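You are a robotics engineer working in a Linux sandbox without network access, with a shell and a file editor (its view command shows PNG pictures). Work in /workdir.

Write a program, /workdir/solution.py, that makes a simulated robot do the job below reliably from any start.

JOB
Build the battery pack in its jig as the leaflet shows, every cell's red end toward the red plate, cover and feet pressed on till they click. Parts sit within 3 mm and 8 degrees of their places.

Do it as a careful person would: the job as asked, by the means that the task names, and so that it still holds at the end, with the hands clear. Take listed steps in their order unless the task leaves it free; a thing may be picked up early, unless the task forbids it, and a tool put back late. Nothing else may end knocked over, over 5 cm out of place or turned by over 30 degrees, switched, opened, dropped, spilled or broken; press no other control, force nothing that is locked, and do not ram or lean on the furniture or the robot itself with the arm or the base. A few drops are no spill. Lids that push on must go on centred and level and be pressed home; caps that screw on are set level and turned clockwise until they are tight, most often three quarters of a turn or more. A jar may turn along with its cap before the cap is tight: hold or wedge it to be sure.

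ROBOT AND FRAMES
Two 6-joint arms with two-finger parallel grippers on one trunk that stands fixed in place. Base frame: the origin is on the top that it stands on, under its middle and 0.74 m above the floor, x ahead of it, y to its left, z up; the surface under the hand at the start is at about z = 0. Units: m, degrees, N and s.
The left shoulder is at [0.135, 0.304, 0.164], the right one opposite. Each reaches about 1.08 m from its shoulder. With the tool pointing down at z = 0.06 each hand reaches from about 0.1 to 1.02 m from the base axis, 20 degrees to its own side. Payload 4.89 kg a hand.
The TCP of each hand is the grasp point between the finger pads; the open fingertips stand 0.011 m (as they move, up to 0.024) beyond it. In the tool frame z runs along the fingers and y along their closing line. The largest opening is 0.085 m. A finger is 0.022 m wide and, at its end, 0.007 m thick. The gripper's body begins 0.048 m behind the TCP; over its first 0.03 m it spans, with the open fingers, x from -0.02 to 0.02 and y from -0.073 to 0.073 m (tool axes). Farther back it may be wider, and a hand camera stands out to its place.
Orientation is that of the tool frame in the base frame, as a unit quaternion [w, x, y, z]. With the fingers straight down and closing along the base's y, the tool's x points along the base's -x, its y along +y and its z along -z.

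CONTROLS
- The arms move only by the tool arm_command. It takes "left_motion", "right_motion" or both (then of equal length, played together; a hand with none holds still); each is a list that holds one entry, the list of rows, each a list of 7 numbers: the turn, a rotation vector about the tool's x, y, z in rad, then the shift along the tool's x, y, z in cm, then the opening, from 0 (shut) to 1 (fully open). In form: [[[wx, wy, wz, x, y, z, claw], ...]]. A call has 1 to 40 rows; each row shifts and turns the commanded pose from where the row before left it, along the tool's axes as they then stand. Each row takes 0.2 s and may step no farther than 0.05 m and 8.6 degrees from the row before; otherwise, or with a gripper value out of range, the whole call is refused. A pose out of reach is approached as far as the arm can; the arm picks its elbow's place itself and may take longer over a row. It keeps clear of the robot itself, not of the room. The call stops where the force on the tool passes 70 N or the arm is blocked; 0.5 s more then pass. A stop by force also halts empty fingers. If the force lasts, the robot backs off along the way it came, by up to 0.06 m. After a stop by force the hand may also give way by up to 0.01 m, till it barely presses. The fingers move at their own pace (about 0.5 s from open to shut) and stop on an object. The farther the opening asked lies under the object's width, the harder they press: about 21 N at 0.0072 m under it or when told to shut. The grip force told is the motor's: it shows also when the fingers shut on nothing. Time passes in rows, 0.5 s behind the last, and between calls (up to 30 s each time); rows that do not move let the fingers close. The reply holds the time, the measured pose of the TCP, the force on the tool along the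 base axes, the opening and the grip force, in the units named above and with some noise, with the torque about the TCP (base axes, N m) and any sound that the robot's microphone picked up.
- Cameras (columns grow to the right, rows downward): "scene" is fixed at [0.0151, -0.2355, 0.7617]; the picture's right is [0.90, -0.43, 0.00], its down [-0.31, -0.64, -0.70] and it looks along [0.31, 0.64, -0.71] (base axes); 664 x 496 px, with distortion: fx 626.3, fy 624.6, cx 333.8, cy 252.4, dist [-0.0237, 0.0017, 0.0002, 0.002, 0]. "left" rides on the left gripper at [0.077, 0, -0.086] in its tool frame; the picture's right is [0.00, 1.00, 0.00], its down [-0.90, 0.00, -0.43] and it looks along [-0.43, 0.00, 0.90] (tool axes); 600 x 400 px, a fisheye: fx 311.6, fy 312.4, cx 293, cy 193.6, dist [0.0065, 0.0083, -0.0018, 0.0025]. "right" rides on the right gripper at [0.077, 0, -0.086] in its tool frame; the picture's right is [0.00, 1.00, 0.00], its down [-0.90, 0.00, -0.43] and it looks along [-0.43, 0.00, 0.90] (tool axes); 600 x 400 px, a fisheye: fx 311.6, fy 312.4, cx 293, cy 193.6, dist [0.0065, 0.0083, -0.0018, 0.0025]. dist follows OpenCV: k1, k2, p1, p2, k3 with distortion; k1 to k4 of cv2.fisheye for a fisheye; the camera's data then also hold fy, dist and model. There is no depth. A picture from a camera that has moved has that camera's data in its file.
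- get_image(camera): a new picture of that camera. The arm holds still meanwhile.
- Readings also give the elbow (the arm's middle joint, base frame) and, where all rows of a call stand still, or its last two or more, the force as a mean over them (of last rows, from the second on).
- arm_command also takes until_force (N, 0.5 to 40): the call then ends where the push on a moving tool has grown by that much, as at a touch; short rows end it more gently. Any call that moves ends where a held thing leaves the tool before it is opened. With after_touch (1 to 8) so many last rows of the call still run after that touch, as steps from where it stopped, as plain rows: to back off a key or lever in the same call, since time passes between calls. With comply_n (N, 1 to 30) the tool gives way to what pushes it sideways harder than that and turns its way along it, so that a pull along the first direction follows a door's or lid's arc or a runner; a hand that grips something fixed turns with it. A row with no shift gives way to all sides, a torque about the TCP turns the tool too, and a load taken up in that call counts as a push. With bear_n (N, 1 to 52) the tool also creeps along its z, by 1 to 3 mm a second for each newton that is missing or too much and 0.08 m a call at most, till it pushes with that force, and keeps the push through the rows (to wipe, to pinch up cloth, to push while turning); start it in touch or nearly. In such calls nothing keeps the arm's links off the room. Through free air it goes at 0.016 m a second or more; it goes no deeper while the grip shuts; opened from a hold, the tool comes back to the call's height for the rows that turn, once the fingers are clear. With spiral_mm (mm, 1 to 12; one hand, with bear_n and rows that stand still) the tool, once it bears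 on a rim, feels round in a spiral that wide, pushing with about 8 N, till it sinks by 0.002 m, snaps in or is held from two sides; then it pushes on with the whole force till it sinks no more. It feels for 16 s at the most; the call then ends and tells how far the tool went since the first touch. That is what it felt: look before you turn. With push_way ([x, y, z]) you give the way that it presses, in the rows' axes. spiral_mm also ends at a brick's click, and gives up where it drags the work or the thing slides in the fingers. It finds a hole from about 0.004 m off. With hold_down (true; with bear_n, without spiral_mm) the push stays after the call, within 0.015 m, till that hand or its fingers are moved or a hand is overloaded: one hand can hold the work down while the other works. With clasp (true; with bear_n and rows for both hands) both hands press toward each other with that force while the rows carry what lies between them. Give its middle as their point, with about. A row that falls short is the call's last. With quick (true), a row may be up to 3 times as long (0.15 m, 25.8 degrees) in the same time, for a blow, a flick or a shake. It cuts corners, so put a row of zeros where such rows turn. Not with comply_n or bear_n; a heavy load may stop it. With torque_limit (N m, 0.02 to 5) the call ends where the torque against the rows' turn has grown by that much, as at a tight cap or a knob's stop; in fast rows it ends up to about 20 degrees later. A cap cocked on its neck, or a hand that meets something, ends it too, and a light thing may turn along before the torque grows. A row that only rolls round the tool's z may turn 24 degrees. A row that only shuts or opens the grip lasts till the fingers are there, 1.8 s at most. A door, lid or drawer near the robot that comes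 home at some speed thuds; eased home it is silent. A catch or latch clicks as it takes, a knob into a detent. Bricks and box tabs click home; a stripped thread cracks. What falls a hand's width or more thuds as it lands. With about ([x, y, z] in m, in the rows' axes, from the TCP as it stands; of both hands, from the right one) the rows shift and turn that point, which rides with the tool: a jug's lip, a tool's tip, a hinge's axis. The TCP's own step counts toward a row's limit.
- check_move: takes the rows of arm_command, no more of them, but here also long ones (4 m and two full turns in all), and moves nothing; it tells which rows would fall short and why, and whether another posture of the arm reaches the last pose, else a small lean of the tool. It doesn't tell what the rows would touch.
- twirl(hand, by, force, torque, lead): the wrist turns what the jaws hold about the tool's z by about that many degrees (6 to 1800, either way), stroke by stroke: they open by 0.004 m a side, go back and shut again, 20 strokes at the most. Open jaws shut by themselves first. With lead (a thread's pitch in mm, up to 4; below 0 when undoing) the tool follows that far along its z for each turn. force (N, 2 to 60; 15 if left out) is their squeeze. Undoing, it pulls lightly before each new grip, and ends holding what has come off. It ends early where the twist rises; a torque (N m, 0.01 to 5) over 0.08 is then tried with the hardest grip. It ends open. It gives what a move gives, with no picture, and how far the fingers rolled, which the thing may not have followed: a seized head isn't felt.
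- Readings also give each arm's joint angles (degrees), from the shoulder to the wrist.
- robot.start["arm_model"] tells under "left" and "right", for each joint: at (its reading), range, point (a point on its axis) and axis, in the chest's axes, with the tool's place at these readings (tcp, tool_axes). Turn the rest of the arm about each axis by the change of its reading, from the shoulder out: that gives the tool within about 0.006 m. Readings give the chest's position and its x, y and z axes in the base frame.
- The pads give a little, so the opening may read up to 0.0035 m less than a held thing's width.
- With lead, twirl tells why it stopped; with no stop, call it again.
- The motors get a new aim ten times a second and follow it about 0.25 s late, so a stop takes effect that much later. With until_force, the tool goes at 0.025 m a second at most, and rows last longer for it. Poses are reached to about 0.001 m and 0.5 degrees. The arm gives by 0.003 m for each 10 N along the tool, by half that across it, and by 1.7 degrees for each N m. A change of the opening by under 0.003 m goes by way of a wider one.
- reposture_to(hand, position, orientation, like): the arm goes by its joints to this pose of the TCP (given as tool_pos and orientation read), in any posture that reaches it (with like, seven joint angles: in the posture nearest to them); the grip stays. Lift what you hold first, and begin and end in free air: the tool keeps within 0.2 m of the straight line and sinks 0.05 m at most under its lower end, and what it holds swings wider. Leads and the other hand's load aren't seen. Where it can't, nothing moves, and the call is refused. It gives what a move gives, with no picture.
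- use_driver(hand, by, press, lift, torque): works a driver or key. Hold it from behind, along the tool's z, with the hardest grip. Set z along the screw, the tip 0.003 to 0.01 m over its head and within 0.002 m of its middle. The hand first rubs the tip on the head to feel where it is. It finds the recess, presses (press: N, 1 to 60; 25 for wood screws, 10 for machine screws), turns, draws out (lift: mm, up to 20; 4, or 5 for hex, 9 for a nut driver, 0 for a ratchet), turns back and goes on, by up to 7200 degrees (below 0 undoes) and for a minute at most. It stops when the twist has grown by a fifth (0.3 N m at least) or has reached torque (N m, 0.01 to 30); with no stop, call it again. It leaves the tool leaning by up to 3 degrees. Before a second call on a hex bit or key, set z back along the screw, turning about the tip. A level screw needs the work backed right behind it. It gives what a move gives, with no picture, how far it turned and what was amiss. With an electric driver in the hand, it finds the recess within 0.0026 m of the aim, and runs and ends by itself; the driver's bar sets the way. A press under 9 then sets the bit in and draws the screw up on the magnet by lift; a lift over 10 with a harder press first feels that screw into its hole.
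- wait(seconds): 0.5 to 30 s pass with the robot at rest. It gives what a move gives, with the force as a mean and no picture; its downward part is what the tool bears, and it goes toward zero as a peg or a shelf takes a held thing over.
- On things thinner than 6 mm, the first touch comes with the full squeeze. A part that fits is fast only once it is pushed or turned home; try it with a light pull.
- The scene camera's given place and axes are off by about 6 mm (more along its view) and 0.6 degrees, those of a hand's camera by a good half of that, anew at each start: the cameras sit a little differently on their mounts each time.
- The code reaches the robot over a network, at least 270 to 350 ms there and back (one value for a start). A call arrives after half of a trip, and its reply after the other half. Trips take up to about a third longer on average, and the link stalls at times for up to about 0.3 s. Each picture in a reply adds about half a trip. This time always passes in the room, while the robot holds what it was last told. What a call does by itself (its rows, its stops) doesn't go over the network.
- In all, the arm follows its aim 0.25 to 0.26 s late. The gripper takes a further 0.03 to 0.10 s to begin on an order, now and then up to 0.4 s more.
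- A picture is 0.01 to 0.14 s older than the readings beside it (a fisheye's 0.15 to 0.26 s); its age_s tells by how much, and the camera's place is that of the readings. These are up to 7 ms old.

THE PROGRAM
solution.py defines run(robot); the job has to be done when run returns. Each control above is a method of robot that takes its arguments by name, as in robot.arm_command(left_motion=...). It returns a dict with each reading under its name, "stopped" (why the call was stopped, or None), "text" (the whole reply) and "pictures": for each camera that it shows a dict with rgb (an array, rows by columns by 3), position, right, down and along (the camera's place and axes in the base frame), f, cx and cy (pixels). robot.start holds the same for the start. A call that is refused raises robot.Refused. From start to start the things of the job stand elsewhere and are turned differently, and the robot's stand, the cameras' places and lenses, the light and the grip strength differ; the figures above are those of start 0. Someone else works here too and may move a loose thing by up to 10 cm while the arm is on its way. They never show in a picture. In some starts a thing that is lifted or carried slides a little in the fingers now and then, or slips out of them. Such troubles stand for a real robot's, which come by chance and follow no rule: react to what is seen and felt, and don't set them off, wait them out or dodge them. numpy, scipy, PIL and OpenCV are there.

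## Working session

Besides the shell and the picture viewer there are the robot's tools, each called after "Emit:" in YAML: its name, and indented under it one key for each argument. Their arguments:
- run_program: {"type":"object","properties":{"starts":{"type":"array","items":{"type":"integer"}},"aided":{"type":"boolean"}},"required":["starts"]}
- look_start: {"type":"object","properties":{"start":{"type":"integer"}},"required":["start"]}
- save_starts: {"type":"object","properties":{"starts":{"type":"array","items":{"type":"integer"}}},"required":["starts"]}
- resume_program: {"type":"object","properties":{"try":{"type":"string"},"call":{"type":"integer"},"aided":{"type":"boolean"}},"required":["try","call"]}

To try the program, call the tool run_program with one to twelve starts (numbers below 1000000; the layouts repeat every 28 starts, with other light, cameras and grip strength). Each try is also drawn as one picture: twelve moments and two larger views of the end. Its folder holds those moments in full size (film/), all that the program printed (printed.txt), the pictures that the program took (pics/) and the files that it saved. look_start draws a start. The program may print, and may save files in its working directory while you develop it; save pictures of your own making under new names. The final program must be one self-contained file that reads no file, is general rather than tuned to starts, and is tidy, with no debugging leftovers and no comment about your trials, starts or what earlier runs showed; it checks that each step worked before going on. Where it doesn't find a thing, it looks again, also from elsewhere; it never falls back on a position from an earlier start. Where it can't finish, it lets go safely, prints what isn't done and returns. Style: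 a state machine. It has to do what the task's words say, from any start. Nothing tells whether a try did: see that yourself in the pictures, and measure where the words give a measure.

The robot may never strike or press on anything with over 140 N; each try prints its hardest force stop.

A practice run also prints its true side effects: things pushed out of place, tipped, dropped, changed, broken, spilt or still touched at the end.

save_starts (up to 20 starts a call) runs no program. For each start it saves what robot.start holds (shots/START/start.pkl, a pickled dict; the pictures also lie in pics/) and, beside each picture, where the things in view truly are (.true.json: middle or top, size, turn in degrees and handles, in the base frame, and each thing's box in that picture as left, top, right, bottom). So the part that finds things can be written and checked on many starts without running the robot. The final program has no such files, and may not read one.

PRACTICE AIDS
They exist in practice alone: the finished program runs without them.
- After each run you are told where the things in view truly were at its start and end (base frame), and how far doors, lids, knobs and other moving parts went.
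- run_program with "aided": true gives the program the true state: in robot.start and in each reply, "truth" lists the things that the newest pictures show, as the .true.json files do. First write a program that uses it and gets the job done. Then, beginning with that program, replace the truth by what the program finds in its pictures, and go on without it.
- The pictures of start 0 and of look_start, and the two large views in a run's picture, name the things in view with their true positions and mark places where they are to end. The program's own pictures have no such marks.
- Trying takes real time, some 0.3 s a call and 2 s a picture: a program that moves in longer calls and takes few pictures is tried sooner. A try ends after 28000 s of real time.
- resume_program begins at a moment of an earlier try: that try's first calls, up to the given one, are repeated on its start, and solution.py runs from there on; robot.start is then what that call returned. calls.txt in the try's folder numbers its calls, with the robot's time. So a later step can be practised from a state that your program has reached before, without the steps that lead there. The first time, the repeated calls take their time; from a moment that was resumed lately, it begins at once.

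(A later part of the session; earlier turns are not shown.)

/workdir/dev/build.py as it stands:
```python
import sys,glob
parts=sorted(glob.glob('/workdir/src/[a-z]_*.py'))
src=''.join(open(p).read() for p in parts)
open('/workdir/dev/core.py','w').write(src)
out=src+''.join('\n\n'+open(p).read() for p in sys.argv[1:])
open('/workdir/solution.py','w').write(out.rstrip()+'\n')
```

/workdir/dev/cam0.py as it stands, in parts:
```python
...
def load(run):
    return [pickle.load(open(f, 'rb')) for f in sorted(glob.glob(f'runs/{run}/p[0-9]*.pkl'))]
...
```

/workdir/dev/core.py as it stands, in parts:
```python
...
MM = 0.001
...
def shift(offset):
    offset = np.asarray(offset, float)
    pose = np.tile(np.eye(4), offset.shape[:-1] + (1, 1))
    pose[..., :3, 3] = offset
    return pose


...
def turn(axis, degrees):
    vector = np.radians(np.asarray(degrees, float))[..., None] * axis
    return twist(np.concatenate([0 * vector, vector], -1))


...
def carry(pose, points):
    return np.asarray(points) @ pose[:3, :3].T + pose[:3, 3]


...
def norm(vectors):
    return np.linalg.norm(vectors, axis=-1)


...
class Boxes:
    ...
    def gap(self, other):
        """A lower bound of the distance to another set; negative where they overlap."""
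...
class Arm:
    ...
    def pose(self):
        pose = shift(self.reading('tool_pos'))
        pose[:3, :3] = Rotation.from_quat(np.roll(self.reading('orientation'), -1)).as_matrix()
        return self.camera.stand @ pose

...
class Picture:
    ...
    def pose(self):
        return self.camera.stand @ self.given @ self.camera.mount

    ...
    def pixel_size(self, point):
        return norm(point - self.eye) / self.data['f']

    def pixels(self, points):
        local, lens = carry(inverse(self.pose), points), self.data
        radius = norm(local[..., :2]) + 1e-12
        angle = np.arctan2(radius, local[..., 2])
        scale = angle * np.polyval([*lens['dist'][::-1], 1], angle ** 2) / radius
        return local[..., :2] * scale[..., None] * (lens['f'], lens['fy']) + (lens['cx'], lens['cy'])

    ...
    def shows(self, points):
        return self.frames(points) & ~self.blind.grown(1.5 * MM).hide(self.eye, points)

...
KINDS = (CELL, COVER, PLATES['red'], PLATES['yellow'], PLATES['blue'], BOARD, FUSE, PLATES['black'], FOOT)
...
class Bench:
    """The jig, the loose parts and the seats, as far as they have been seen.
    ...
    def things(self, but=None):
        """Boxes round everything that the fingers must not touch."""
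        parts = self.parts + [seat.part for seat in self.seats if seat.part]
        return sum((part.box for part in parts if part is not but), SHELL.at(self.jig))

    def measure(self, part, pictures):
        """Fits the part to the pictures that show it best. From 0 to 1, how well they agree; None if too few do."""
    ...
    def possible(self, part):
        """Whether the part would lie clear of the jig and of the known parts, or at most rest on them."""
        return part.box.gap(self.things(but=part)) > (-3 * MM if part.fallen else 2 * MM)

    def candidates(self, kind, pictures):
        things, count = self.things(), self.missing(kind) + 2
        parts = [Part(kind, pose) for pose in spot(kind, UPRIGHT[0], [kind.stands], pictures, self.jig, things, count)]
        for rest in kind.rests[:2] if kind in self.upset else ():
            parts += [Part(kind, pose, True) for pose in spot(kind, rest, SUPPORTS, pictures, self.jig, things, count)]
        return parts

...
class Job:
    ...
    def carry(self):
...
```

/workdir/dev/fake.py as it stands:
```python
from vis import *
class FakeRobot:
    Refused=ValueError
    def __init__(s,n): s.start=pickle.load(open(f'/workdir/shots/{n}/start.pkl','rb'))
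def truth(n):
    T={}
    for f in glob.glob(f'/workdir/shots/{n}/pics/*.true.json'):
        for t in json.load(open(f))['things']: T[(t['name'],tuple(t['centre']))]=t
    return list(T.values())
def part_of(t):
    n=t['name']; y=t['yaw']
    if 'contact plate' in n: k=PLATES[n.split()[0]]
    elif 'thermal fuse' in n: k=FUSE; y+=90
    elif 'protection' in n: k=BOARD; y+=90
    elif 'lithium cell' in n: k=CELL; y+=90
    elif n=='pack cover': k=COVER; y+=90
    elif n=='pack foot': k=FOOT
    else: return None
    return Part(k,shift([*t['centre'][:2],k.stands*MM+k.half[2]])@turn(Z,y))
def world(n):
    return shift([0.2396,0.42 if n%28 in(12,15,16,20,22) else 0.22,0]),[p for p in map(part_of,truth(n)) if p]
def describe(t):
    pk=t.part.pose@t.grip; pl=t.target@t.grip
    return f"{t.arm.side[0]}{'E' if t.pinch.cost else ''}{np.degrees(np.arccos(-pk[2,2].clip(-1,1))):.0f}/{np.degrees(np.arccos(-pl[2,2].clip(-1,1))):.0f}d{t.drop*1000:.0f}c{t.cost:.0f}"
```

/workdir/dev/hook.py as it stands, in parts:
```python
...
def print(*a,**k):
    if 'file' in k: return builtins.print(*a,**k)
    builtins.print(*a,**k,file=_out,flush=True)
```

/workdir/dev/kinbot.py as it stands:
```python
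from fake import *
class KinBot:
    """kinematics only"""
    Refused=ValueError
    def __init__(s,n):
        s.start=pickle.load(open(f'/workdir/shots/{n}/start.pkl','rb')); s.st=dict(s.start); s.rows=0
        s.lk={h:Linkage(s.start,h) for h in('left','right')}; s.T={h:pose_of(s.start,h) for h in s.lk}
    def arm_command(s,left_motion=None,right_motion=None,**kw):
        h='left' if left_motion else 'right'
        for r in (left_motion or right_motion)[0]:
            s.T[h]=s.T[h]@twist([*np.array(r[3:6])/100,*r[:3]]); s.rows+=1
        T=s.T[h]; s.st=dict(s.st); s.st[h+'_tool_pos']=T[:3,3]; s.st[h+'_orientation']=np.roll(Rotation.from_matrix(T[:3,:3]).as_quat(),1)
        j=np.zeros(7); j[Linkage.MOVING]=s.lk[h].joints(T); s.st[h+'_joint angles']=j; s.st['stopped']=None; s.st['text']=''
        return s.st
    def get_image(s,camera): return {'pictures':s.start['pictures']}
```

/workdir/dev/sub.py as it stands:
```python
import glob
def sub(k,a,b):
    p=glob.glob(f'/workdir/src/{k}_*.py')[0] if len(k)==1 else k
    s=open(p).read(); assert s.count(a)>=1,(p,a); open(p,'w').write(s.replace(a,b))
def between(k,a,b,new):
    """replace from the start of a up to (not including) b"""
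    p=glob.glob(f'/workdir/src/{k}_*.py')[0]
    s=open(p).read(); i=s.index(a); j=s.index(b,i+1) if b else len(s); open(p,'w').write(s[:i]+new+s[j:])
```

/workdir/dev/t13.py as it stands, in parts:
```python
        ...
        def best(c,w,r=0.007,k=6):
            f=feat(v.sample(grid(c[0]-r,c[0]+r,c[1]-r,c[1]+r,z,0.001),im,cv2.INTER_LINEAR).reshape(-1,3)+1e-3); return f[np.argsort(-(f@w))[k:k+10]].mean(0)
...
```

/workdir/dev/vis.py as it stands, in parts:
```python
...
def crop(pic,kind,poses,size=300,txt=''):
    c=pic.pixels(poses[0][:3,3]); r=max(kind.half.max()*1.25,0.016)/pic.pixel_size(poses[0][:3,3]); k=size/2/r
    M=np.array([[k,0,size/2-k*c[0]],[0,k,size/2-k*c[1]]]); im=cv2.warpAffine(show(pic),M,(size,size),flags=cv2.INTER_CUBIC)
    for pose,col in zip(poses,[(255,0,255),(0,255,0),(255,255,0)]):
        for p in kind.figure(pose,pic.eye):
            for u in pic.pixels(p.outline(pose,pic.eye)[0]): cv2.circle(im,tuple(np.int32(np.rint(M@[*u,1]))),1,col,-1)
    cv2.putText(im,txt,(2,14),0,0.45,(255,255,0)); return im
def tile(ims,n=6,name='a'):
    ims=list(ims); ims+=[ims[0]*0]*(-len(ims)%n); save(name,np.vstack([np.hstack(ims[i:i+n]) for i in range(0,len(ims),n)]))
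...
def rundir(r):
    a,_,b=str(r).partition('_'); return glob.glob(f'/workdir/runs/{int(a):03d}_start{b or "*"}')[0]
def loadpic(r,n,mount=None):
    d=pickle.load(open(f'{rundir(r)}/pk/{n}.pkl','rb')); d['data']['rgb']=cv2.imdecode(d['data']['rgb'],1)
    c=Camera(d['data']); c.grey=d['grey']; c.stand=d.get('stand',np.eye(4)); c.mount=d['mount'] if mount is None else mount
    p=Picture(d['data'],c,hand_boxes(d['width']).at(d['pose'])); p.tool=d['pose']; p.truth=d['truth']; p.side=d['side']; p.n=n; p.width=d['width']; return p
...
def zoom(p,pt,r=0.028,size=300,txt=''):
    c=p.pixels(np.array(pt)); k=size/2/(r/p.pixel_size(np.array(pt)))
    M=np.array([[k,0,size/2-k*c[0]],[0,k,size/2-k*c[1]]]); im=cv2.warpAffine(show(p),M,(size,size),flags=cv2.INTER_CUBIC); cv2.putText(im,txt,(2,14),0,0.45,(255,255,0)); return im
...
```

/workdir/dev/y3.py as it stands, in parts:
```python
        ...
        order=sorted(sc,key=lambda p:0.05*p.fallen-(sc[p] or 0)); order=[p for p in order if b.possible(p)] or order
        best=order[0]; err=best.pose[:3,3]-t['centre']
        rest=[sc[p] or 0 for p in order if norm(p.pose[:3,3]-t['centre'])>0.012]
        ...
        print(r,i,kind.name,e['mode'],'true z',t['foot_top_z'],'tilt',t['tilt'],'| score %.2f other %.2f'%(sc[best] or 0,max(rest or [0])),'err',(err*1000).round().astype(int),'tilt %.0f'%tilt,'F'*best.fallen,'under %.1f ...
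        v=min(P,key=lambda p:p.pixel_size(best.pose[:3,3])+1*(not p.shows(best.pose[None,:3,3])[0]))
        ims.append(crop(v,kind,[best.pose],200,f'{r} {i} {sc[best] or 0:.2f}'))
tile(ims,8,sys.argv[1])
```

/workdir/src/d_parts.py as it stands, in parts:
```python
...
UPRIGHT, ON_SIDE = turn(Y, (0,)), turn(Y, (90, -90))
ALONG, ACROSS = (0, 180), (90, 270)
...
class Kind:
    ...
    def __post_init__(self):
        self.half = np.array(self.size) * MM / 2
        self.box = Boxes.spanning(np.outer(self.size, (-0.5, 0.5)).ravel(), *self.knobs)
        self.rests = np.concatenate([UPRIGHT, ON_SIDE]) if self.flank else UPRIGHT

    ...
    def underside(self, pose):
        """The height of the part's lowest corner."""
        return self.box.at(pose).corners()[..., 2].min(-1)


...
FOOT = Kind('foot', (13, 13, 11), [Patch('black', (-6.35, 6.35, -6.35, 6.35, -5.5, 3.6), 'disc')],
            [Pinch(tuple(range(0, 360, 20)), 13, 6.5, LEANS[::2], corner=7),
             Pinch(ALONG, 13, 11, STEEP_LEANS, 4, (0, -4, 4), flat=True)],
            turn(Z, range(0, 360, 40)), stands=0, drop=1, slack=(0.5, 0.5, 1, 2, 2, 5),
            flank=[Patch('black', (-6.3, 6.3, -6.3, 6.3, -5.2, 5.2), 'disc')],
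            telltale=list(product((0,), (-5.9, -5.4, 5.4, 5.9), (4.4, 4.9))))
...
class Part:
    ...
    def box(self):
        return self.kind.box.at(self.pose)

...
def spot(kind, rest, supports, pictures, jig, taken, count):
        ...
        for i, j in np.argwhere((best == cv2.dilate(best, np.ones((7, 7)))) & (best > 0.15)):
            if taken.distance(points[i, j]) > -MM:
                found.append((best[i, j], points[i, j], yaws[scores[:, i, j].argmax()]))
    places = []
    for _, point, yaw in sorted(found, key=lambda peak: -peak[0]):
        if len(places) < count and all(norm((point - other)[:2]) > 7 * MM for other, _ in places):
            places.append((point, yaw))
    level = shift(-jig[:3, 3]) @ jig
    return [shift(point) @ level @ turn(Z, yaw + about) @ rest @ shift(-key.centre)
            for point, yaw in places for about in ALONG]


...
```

```bash
cd /workdir/dev; python3 - <<'E'
from sub import *
sub('/workdir/dev/y3.py',"best=order[0];","near=[p for p in order if norm(p.pose[:3,3]-t['centre'])<0.018]; best=(near or order)[0];")
sub('/workdir/dev/y3.py',"v=min(P,key=lambda p:p.pixel_size(best.pose[:3,3])+1*(not p.shows(best.pose[None,:3,3])[0]))","c=np.array(t['centre']); v=min(P,key=lambda p:p.pixel_size(c)+1*(not p.shows(c[None])[0]))")
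sub('/workdir/dev/y3.py',"ims.append(crop(v,kind,[best.pose],200,f'{r} {i} {sc[best] or 0:.2f}'))","ims.append(crop(v,kind,[best.pose if near else shift(c)],200,f'{r} {i} {sc[best] or 0:.2f}' if near else f'{r} {i} MISS'))")
E
(python3 y3.py a 19_0 19_9 > /tmp/a.txt 2>&1 & python3 y3.py b 19_13 > /tmp/b.txt 2>&1; wait); cat /tmp/a.txt /tmp/b.txt | grep -E "cell|foot"; python3 -c "
import cv2,numpy as np
cv2.imwrite('../view/a.png',np.vstack([cv2.imread('../view/a.png'),cv2.imread('../view/b.png')]))"
```

```text
19_0 6 cell seat true z [0.008, 0.028] tilt 4 | score 0.89 other 0.77 err [-1  0 -1] tilt 2 F under 7.3 4s
19_0 7 cell seat true z [0.005, 0.038] tilt 32 | score 0.94 other 0.88 err [-1  0  0] tilt 8 F under 7.8 5s
19_0 8 cell seat true z [0.008, 0.037] tilt 10 | score 0.91 other 0.73 err [ 0  0 -1] tilt 7 F under 8.9 3s
19_0 9 cell way true z [0.007, 0.035] tilt 101 | score 0.82 other 0.82 err [ 21 -72   1] tilt 7 F under 8.8 5s
19_0 10 cell lift true z [0.004, 0.023] tilt 1 | score 0.91 other 0.57 err [0 0 0] tilt 0  under 4.0 6s
19_0 11 cell way true z [0.011, 0.038] tilt 52 | score 0.76 other 0.76 err [103  59 -11] tilt 0  under 4.0 7s
19_0 13 foot way true z [-0.002, 0.015] tilt 90 | score 0.63 other 0.16 err [ 0  0 -2] tilt 0  under 0.0 3s
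19_0 14 foot lift true z [0.0, 0.011] tilt 0 | score 0.97 other 0.31 err [ 0  0 -1] tilt 0  under 0.0 4s
19_9 6 cell way true z [0.0, 0.026] tilt 143 | score 0.83 other 0.72 err [0 0 0] tilt 0  under 4.0 5s
19_9 7 cell lift true z [0.003, 0.024] tilt 10 | score 0.68 other 0.08 err [0 0 0] tilt 0  under 4.0 5s
19_9 8 cell way true z [0.001, 0.028] tilt 149 | score 0.89 other 0.83 err [ 0 -1 -1] tilt 0  under 4.0 5s
19_9 9 cell way true z [0.0, 0.026] tilt 127 | score 0.90 other 0.78 err [0 0 0] tilt 0  under 4.0 7s
19_9 10 cell lift true z [0.004, 0.023] tilt 0 | score 0.88 other 0.93 err [0 0 0] tilt 0  under 4.0 7s
19_9 11 cell way true z [0.0, 0.026] tilt 145 | score 0.94 other 0.86 err [0 0 0] tilt 0  under 4.0 5s
19_9 13 foot seat true z [0.006, 0.024] tilt 90 | score 0.43 other 0.43 err [ 64 -19  -8] tilt 90 F under 0.0 3s
19_9 14 foot seat true z [0.006, 0.024] tilt 90 | score 0.45 other 0.49 err [ 131 -115  -10] tilt 0  under 0.0 3s
19_13 6 cell lift true z [0.004, 0.023] tilt 1 | score 0.91 other 0.00 err [0 0 0] tilt 0  under 4.0 5s
19_13 7 cell lift true z [0.004, 0.023] tilt 1 | score 0.91 other 0.88 err [0 0 0] tilt 0  under 4.0 7s
19_13 8 cell way true z [-0.001, 0.02] tilt 99 | score 0.90 other 0.82 err [0 0 0] tilt 0 F under 0.0 4s
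19_13 9 cell way true z [0.003, 0.025] tilt 95 | score 0.84 other 0.86 err [ 52 -40  -1] tilt 0  under 4.0 4s
19_13 10 cell seat true z [0.008, 0.028] tilt 6 | score 0.84 other 0.84 err [123   9  -5] tilt 0  under 4.0 7s
19_13 11 cell lift true z [0.002, 0.024] tilt 12 | score 0.92 other 0.92 err [0 0 0] tilt 0  under 4.0 8s
19_13 13 foot way true z [-0.002, 0.015] tilt 90 | score 0.70 other 0.19 err [ 0  0 -1] tilt 80 F under -2.4 3s
19_13 14 foot seat true z [0.007, 0.023] tilt 90 | score 0.89 other 0.89 err [ 70 222  -9] tilt 25 F under -2.4 3s
```

View /workdir/view/a.png

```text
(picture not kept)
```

```bash
cd /workdir/dev; python3 - <<'E'
from sub import *
sub('d',"self.rests = np.concatenate([UPRIGHT, ON_SIDE]) if self.flank else UPRIGHT",
"self.rests = np.concatenate([UPRIGHT, ON_SIDE[:0 if not self.flank else 1 if len(self.symmetries) > 1 else 2]])")
sub('d',"""    return [shift(point) @ level @ turn(Z, yaw + about) @ rest @ shift(-key.centre)
            for point, yaw in places for about in ALONG]""","""    return [shift(point) @ level @ turn(Z, yaw + about) @ rest @ shift(-key.centre)
            for point, yaw in places for about in (ALONG if half.max() > 1.5 * half.min() else (0, 45, 90, 135))]""")
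sub('f',"kind.rests[:2] if","kind.rests if")
sub('f',"""        return part.box.gap(self.things(but=part)) > (-3 * MM if part.fallen else 2 * MM)""",
"""        gap = part.box.gap(self.things(but=part))
        return min(gap, part.kind.underside(part.pose)) > -3 * MM if part.fallen else gap > 2 * MM""")
E
cat > y4.py <<'E'
from fake import *
ims=[]
for a in sys.argv[1:]:
    r,i=a.rsplit(':'); i=int(i)
    e=pickle.load(open(rundir(r)+'/drops.pkl','rb'))[i]; kind=KINDS[e['kind']]; t=e['truth']
    b=Bench(); b.jig=e['jig']; b.parts=[Part(KINDS[k],p) for k,p in e['parts']]; b.upset={kind}
    P=[loadpic(r,n) for n in e['ns']]; c=np.array(t['centre'])
    cands=[p for p in b.candidates(kind,P) if norm(p.pose[:3,3]-c)<kind.half.max()+0.01]; sc={p:b.measure(p,P) or 0 for p in cands}
    order=sorted(sc,key=lambda p:-sc[p]); print(a,t)
    for p in order[:7]: print('  %.2f'%sc[p],'F'*p.fallen,b.possible(p),((p.pose[:3,3]-c)*1000).round(1),'z',p.pose[:3,2].round(2),'under %.1f'%(kind.underside(p.pose)*1000))
    best=[p for p in order if b.possible(p)][0]
    for v in P:
        im=crop(v,kind,[best.pose],200,a)
        ims.append(im)
        im=zoom(v,best.pose[:3,3],max(kind.half.max()*1.25,0.016),200)
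        if kind is FOOT: im=np.uint8(np.clip((im/255.)**0.8*255*1.6,0,255))
        if kind.telltale:
            cc=v.pixels(best.pose[:3,3]); k=100/(max(kind.half.max()*1.25,0.016)/v.pixel_size(best.pose[:3,3]))
            for u in v.pixels(carry(best.pose,np.array(kind.telltale)*MM)): cv2.circle(im,tuple(np.int32((u-cc)*k+100)),1,(255,0,0),-1)
        ims.append(im)
tile(ims,8)
E
cd ..; python3 dev/build.py; cd dev; python3 y4.py 19_0:13 19_13:13 19_0:5 19_13:5 19_9:4 19_13:1
```

```text
19_0:13 {'name': 'pack foot', 'centre': [0.363, 0.365, 0.007], 'size': [0.013, 0.013, 0.011], 'yaw': 62.0, 'tilt': 90, 'foot_top_z': [-0.002, 0.015]}
  0.63  True [-0.   0.2 -1.5] z [0. 0. 1.] under 0.0
  0.63  True [-0.   0.2 -1.5] z [0. 0. 1.] under 0.0
  0.63  True [-0.   0.2 -1.5] z [0. 0. 1.] under 0.0
  0.63  True [-0.   0.2 -1.5] z [0. 0. 1.] under 0.0
19_13:13 {'name': 'pack foot', 'centre': [0.299, 0.345, 0.007], 'size': [0.013, 0.013, 0.011], 'yaw': -171.0, 'tilt': 90, 'foot_top_z': [-0.002, 0.015]}
  0.85 F True [-0.  -0.4 -0.5] z [ 0.16 -0.99  0.  ] under 0.0
  0.85 F True [-0.  -0.4 -0.5] z [ 0.16 -0.99  0.  ] under -0.0
  0.70 F True [-0.2 -0.3 -1.4] z [ 0.98  0.12 -0.16] under -2.7
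  0.70 F False [-0.2 -0.4 -1.2] z [-0.97 -0.17  0.15] under -3.1
  0.59 F True [-0.  -0.4 -1.5] z [-0. -0.  1.] under 0.0
  0.59 F True [-0.  -0.3 -1.5] z [-0. -0.  1.] under 0.0
  0.59 F True [-0.  -0.3 -1.5] z [-0. -0.  1.] under 0.0
19_0:5 {'name': 'white thermal fuse', 'centre': [0.355, 0.415, 0.012], 'size': [0.024, 0.004, 0.018], 'yaw': -66.0, 'tilt': 90, 'foot_top_z': [0.01, 0.014]}
  0.92 F True [-0.4  0.7 -0.6] z [ 0.91  0.41 -0.06] under 8.5
  0.40 F True [ 0.1  0.5 -5.9] z [0.82 0.57 0.  ] under 4.0
  0.30 F True [ 3.9 -1.  -1.2] z [-0.42  0.9   0.11] under 7.5
  0.15 F True [-2.8  0.9 -5.9] z [ 0.92 -0.39  0.  ] under 4.0
19_13:5 {'name': 'white thermal fuse', 'centre': [0.308, 0.292, 0.005], 'size': [0.024, 0.004, 0.018], 'yaw': 130.0, 'tilt': 80, 'foot_top_z': [0.0, 0.011]}
  0.61 F True [0.2 0.9 0.8] z [0.73 0.66 0.19] under -1.3
  0.59 F True [0.4 0.9 0.9] z [0.72 0.68 0.14] under -0.9
  0.21 F False [4.6 0.7 1.1] z [-0.65  0.76 -0.  ] under 4.0
  0.13 F False [0.1 0.7 1.1] z [-0.91  0.42  0.  ] under 4.0
19_9:4 {'name': 'green protection board', 'centre': [0.355, 0.244, 0.024], 'size': [0.13, 0.004, 0.023], 'yaw': -97.0, 'tilt': 90, 'foot_top_z': [0.022, 0.026]}
  0.71 F True [ 3.  -0.8  0.5] z [-0.99  0.11  0.09] under 21.3
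  0.64 F True [11.1 68.1 -0.2] z [-0.99  0.12  0.1 ] under 19.4
  0.63 F True [-11.6  70.7   2.7] z [ 0.98 -0.11 -0.17] under 22.0
  0.50 F True [-19.3   2.    2.7] z [ 0.98 -0.11 -0.17] under 22.2
  0.46 F False [ -3.3   0.1 -11.7] z [-0.25  0.04  0.97] under 3.1
  0.41 F False [  1.   69.3 -11.7] z [-0. -0.  1.] under 4.0
  0.41  False [  1.1  69.3 -11.8] z [0. 0. 1.] under 4.0
19_13:1 {'name': 'red contact plate', 'centre': [0.326, 0.42, 0.007], 'size': [0.005, 0.04, 0.018], 'yaw': -5.0, 'tilt': 90, 'foot_top_z': [0.004, 0.009]}
  0.80 F False [ 6.9 -2.4 -4.9] z [-0.02  0.12  0.99] under -9.5
  0.78 F True [ 0.5  0.3 -0.3] z [-0.96  0.29 -0.  ] under 4.0
  0.77 F False [ 6.9 -2.3 -5. ] z [-0.02  0.11  0.99] under -9.4
  0.56 F True [ 1.9 -0.3  2.4] z [ 0.72 -0.17 -0.67] under -0.0
  0.44 F True [-9.5  3.4 -2.6] z [ 0.84 -0.23  0.48] under -3.0
  0.44 F False [-9.4  3.4 -2.6] z [ 0.84 -0.23  0.49] under -3.0
  0.28  True [ 7.  -2.5  6.2] z [0. 0. 1.] under 4.0
```

View /workdir/view/a.png

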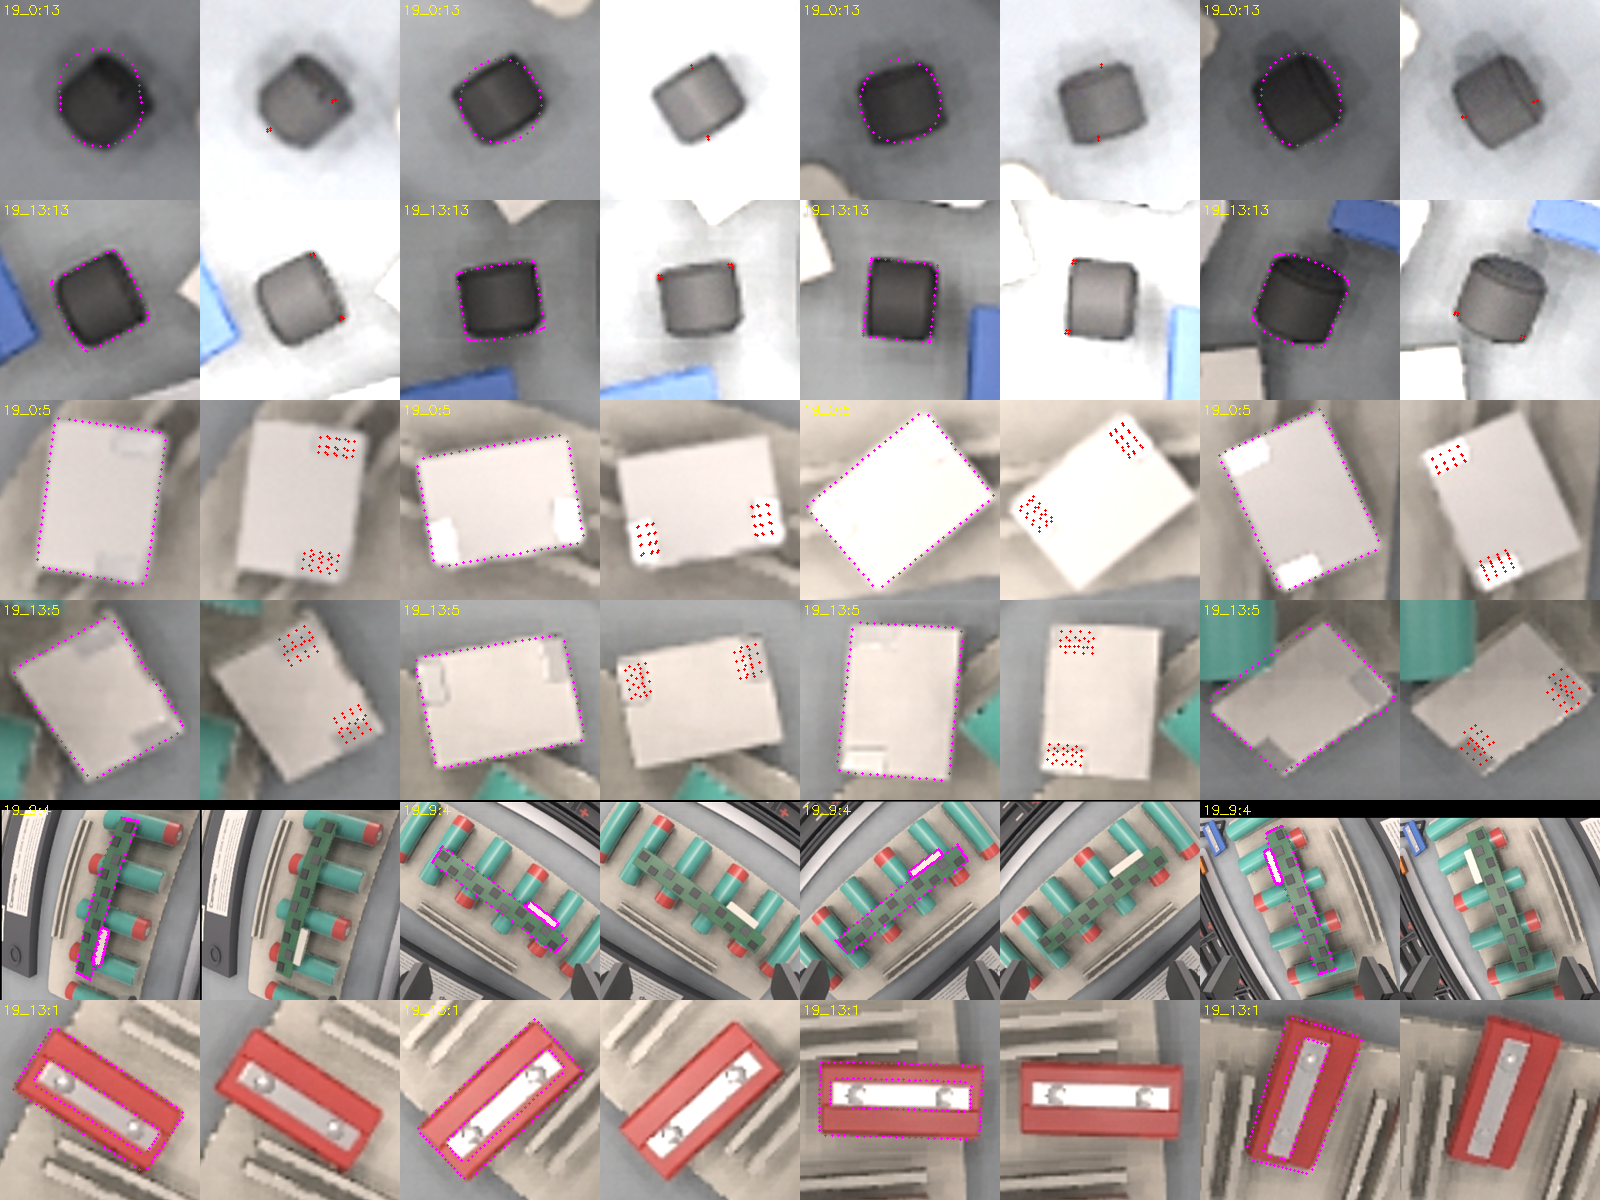

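```bash
cd /workdir; cat dev/x.py; cat runs/020_start0/out.txt | head -40; cat dev/u5.py | head -40; grep -n "fell short\|stopped\|blocked" runs/015_start12/log.txt runs/016_start1/log.txt runs/016_start15/log.txt | cut -c1-400 | head
```

```text
def run(robot):
    job,state=make(robot); P=job.planner; J=shift([0.24,0.22,0]); job.bench.jig=J; P.furnish(J)
    L,R=job.arms; rng=np.random.default_rng(0)
    g1=turn(Y,90)@shift([0,0,1.95*MM-3.5*MM])@turn(Z,180)@DOWN@shift(-fingertip(0.04)*Z)   # along -x of the part
    if (g1[:3,0])[2]>0: g1=g1@turn(Z,180)
    g2s=PLATES['red'].pinches[0].grips(9.25*MM)[0]; g2s=g2s[(abs(g2s[:,2,2]+1)<1e-6)&(abs(g2s[:,1,3])<1e-6)]
    best=[]
    for giver,taker in ((L,R),(R,L)):
      for g2 in g2s:
        n=1500; H=shift(np.c_[rng.uniform(0.25,0.45,n),rng.uniform(0.0,0.4,n),rng.uniform(0.07,0.1,n)])@turn(Z,rng.uniform(0,360,n))@turn(X,rng.uniform(-10,10,n))@turn(Y,-rng.uniform(35,55,n))
        ja,jb=giver.linkage.joints(H@g1),taker.linkage.joints(H@g2)
        m=np.minimum(P.margin(giver,ja,0.04),P.margin(taker,jb,0.017))
        a,b=giver.linkage.links(ja,0.04); c,d=taker.linkage.links(jb,0.017); G=Linkage.GUARDS
        gaps=capsule_gaps((a[:,:,None],b[:,:,None],G[:,None]),(c[:,None],d[:,None],G))
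        arms=np.minimum(gaps[:,:9].min((1,2)),gaps[:,:,:9].min((1,2))); m=np.nan_to_num(np.minimum(m,arms),nan=-1)
        i=m.argmax(); print(giver.side,(m>0.01).sum(),m[i].round(3),H[i,:3,3].round(3),'hands',gaps[i,9:,9:].min().round(4)); best.append((m[i],giver,taker,H[i],g2))
    _,giver,taker,H,g2=max(best,key=lambda b:b[0])
    giver.opening=0.04; job.travel(giver,H@g1); taker.opening=0.017
    taker.follow(P.route(taker,taker.linkage.joints(H@g2@shift(-0.06*Z))))
    poses=taker.line(H@g2,0.004)
    print(job.link.call('check_move',**{f'{taker.side}_motion':[taker.rows(poses)]})['text'])
    taker.picture(); giver.picture()
    print(taker.play(poses,2,until_force=8),(difference(taker.pose,H@g2)*1000).round(1),(difference(giver.pose,H@g1)*1000).round(1))
    taker.set_opening(0.005); taker.picture(); giver.picture(); giver.set_opening(0.05)
    poses=giver.line(H@g1@shift(-0.05*Z),0.005); print(giver.play(poses,2),(difference(giver.pose,poses[-1])*1000).round(1))
left 359 0.074 [0.335 0.13  0.098] hands -0.003
left 360 0.074 [0.357 0.091 0.095] hands -0.003
right 321 0.074 [0.272 0.045 0.099] hands -0.003
right 316 0.068 [0.301 0.123 0.098] hands -0.003
every row is in reach
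None [ 0.2 -0.2 -1.2 -1.9 -1.5 -1.3] [-1.5  1.4 -1.3  0.8  2.5  0.7]
None [-0.2  0.4  0.2  0.8  2.5  0.7]
from kinbot import *
for n in map(int,sys.argv[1:]):
    r=KinBot(n); job=Job(r); J,_=world(n); job.bench.jig=J; job.planner.furnish(J); t=time.time()
    for a in job.arms:
        print(n,a.side,len(job.views(a,J[:3,3],0.21,4)),r.rows,round(time.time()-t,1))
    for place in ((0.15, -0.1), (0.15, 0.05), (0.15, 0.2), (0, 0.2), (0.1, 0.25)):
        print(place,len(job.views(a,carry(J,(*place,0)),0.26,1)),r.rows,round(time.time()-t,1),a.joints.round())
```

```bash
cd /workdir; for f in runs/016_start*/out.txt runs/015_start*/out.txt; do grep -A4 -E "^(cover|foot)" $f | grep -E "insert|press" | cut -c1-170; echo; done | head -75; echo; cat runs/01[56]_start*/out.txt | grep -E "^  insert" | awk -F'\\], \\[' '{print NF}' | sort | uniq -c; cat runs/01[56]_start*/out.txt | grep -B3 -A2 -E "insert.*\], \[" | grep -vE "^--" | grep -E "hover|insert" | cut -c1-200 | head -20
```

```text
  insert 4.0 [[-0.5, 0.4, 4.5]] [-0.5  0.4  4.5] clicks 0
  insert 0.0 [[0.4, 1.6, 0.2]] [0.4 1.6 0.2] clicks 1
  press [-0.] clicks 1
  insert 0.0 [[-0.4, 0.3, -0.5]] [-0.4  0.3 -0.5] clicks 2
  press [0.2] clicks 3
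  insert 0.0 [[-0.2, 0.1, -0.1]] [-0.2  0.1 -0.1] clicks 4
  press [-0.] clicks 4


  insert 0.0 [[-1.1, 0.2, 2.1], [-0.4, 0.7, -0.1]] [-0.4  0.7 -0.1] clicks 1
  press [0.2] clicks 1
  insert 0.0 [[0.2, 0.3, 1.5], [0.2, 0.6, 1.3]] [0.2 0.6 1.3] clicks 1
  press [0.1] clicks 2
  insert 0.0 [[-0.4, -0.2, -0.2]] [-0.4 -0.2 -0.2] clicks 3
  press [0.2] clicks 3

  insert 4.0 [[-0.6, 0.4, 4.4]] [-0.6  0.4  4.4] clicks 0
  insert 0.0 [[-0.6, 0.5, -0.4]] [-0.6  0.5 -0.4] clicks 1
  press [0.1] clicks 1
  insert 0.0 [[-1.4, -0.6, 0.0]] [-1.4 -0.6  0. ] clicks 2
  press [-0.] clicks 2
  insert 0.0 [[0.5, -1.0, -0.9]] [ 0.5 -1.  -0.9] clicks 3
  press [0.1] clicks 3

  insert 4.0 [[0.3, -0.4, 4.5]] [ 0.3 -0.4  4.5] clicks 0
  insert 0.0 [[-0.2, 0.5, 2.0], [0.1, -0.2, 2.0], [-0.1, 0.5, 0.4]] [-0.1  0.5  0.4] clicks 1
  press [-0.] clicks 1
  insert 0.0 [[-0.2, -0.4, -0.9]] [-0.2 -0.4 -0.9] clicks 2
  press [0.1] clicks 2
  insert 0.0 [[0.2, 0.1, 1.0]] [0.2 0.1 1. ] clicks 2
  press [0.2] clicks 3


  insert 4.5 [[-0.1, 0.3, 4.7]] [-0.1  0.3  4.7] clicks 0
  insert 0.0 [[0.2, 0.2, 3.2], [-0.5, 0.0, 0.0]] [-0.5  0.   0. ] clicks 1
  press [-0.] clicks 1
  insert 0.0 [[0.1, -0.2, -1.2]] [ 0.1 -0.2 -1.2] clicks 1
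  press [0.2] clicks 2
  insert 0.0 [[-0.7, -0.2, -0.7]] [-0.7 -0.2 -0.7] clicks 3
  press [0.1] clicks 3

  insert 4.0 [[-0.5, 0.3, 3.2]] [-0.5  0.3  3.2] clicks 0
  insert 0.0 [[1.4, 0.8, 3.5], [-0.6, -0.1, 1.7], [-0.1, -0.2, -0.2]] [-0.1 -0.2 -0.2] clicks 1
  press [-0.1] clicks 1
  insert 0.0 [[-0.5, 0.8, 0.1]] [-0.5  0.8  0.1] clicks 1
  press [-0.] clicks 2
  insert 0.0 [[-0.7, -0.2, -0.5]] [-0.7 -0.2 -0.5] clicks 3
  press [-0.] clicks 3

  insert 0.0 [[-0.2, 0.8, 2.7], [0.2, 0.3, 0.2]] [0.2 0.3 0.2] clicks 1
  press [-0.] clicks 1
  insert 0.0 [[-0.1, 0.3, 0.1]] [-0.1  0.3  0.1] clicks 1
  press [0.1] clicks 2
  insert 0.0 [[-1.0, 0.4, 0.7]] [-1.   0.4  0.7] clicks 2
  press [-0.] clicks 3

  insert 0.0 [[0.1, -0.1, 0.3]] [ 0.1 -0.1  0.3] clicks 1
  press [0.1] clicks 1
  insert 0.0 [[0.3, 0.1, -0.7]] [ 0.3  0.1 -0.7] clicks 1
  press [0.1] clicks 2
  insert 0.0 [[-0.7, -0.2, -0.3]] [-0.7 -0.2 -0.3] clicks 3
  press [0.2] clicks 3


  insert 5.0 [[0.3, 0.2, 5.6]] [0.3 0.2 5.6] clicks 0

  insert 4.0 [[0.1, 0.2, 4.6]] [0.1 0.2 4.6] clicks 0
  insert 0.0 [[0.6, 1.1, -0.2]] [ 0.6  1.1 -0.2] clicks 1
  press [-0.1] clicks 1
  insert 0.0 [[-0.4, -0.2, -0.4]] [-0.4 -0.2 -0.4] clicks 2
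  press [0.2] clicks 2
  insert 0.0 [[0.1, 0.2, -1.2]] [ 0.1  0.2 -1.2] clicks 3
  press [0.1] clicks 3

  insert 4.5 [[0.4, 0.2, 6.1], [0.5, 0.1, 5.7]] [0.5 0.1 5.7] clicks 0

    158 1
     12 2
      8 3
      1 4
      1 5
black plate right hover [  0.1   0.1 -20.7] 1.0 0.73 [('black co', [0, 0, 0], 0, 20.0), ('contact ', [0, 0, -8], 0, -70.0)]
  insert 4.5 [[0.4, 0.2, 6.1], [0.5, 0.1, 5.7]] [0.5 0.1 5.7] clicks 0
red plate right hover [  0.2   0.2 -13. ] 1.0 0.85 [('red cont', [0, 0, 0], 0, 20.0)]
  insert 4.0 [[0.6, 0.6, 5.8], [0.1, 0.5, 6.2], [0.2, -0.2, 4.3]] [ 0.2 -0.2  4.3] clicks 0
yellow plate right hover [  0.   -0.1 -12.2] 1.0 0.83 [('yellow c', [0, 1, 0], 0, 20.0)]
blue plate right hover [-1.3 -0.3 -7.4] 1.0 0.83 [('blue con', [1, 1, 0], 0, 1.0)]
  insert 0.5 [[-0.8, 1.4, 10.4], [-0.5, -1.1, 0.7]] [-0.5 -1.1  0.7] clicks 0
board right hover [0.1 0.2 6.2] 1.0 0.77 [('green pr', [0, 0, 4], 0, -87.0)]
  insert 5.5 [[-0.1, -1.1, 10.0], [-0.2, 0.3, 8.3], [1.7, 1.1, 5.2]] [1.7 1.1 5.2] clicks 0
red plate right hover [ 0.3 -0.  -9.9] 1.0 0.9 [('red cont', [0, 0, 0], 0, -6.0)]
  insert 4.0 [[-0.5, 1.0, 6.3], [-0.2, 1.3, 6.3], [-0.3, 1.8, 6.7], [0.3, 0.6, 5.1]] [0.3 0.6 5.1] clicks 0
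yellow plate right hover [ 0.4 -0.3  7.8] 1.0 0.83 [('yellow c', [0, 0, 0], 0, -6.0)]
  insert 0.5 [[0.5, 0.7, 5.3], [-0.0, 0.4, 0.5]] [-0.   0.4  0.5] clicks 0
blue plate right hover [ 1.1  0.4 -4.6] 1.0 0.88 [('blue con', [0, 0, 0], 0, -6.0)]
board right hover [-0.6 -0.  -2.5] 1.0 0.78 [('green pr', [0, 0, 4], 0, -85.0)]
  insert 5.5 [[1.0, 0.3, 8.1], [1.1, 0.1, 8.3], [1.6, 0.1, 8.3], [-0.3, 0.6, 8.0], [0.1, 0.4, 6.3]] [0.1 0.4 6.3] clicks 0
black plate right hover [ 0.9 -0.8 -0.3] 1.0 0.73 [('black co', [0, 0, 0], 0, 24.0), ('contact ', [0, 0, -8], 0, -66.0)]
  insert 5.0 [[0.2, 0.4, 9.3], [-0.0, 0.4, 9.2], [-0.2, -0.8, 5.9]] [-0.2 -0.8  5.9] clicks 0
red plate right hover [ 0.9 -0.3  4.3] 1.0 0.83 [('red cont', [0, 0, 0], 0, 24.0)]
yellow plate right hover [ 1.8  0.3 12.1] 1.0 0.86 [('yellow c', [0, 0, 0], 0, 24.0)]
```

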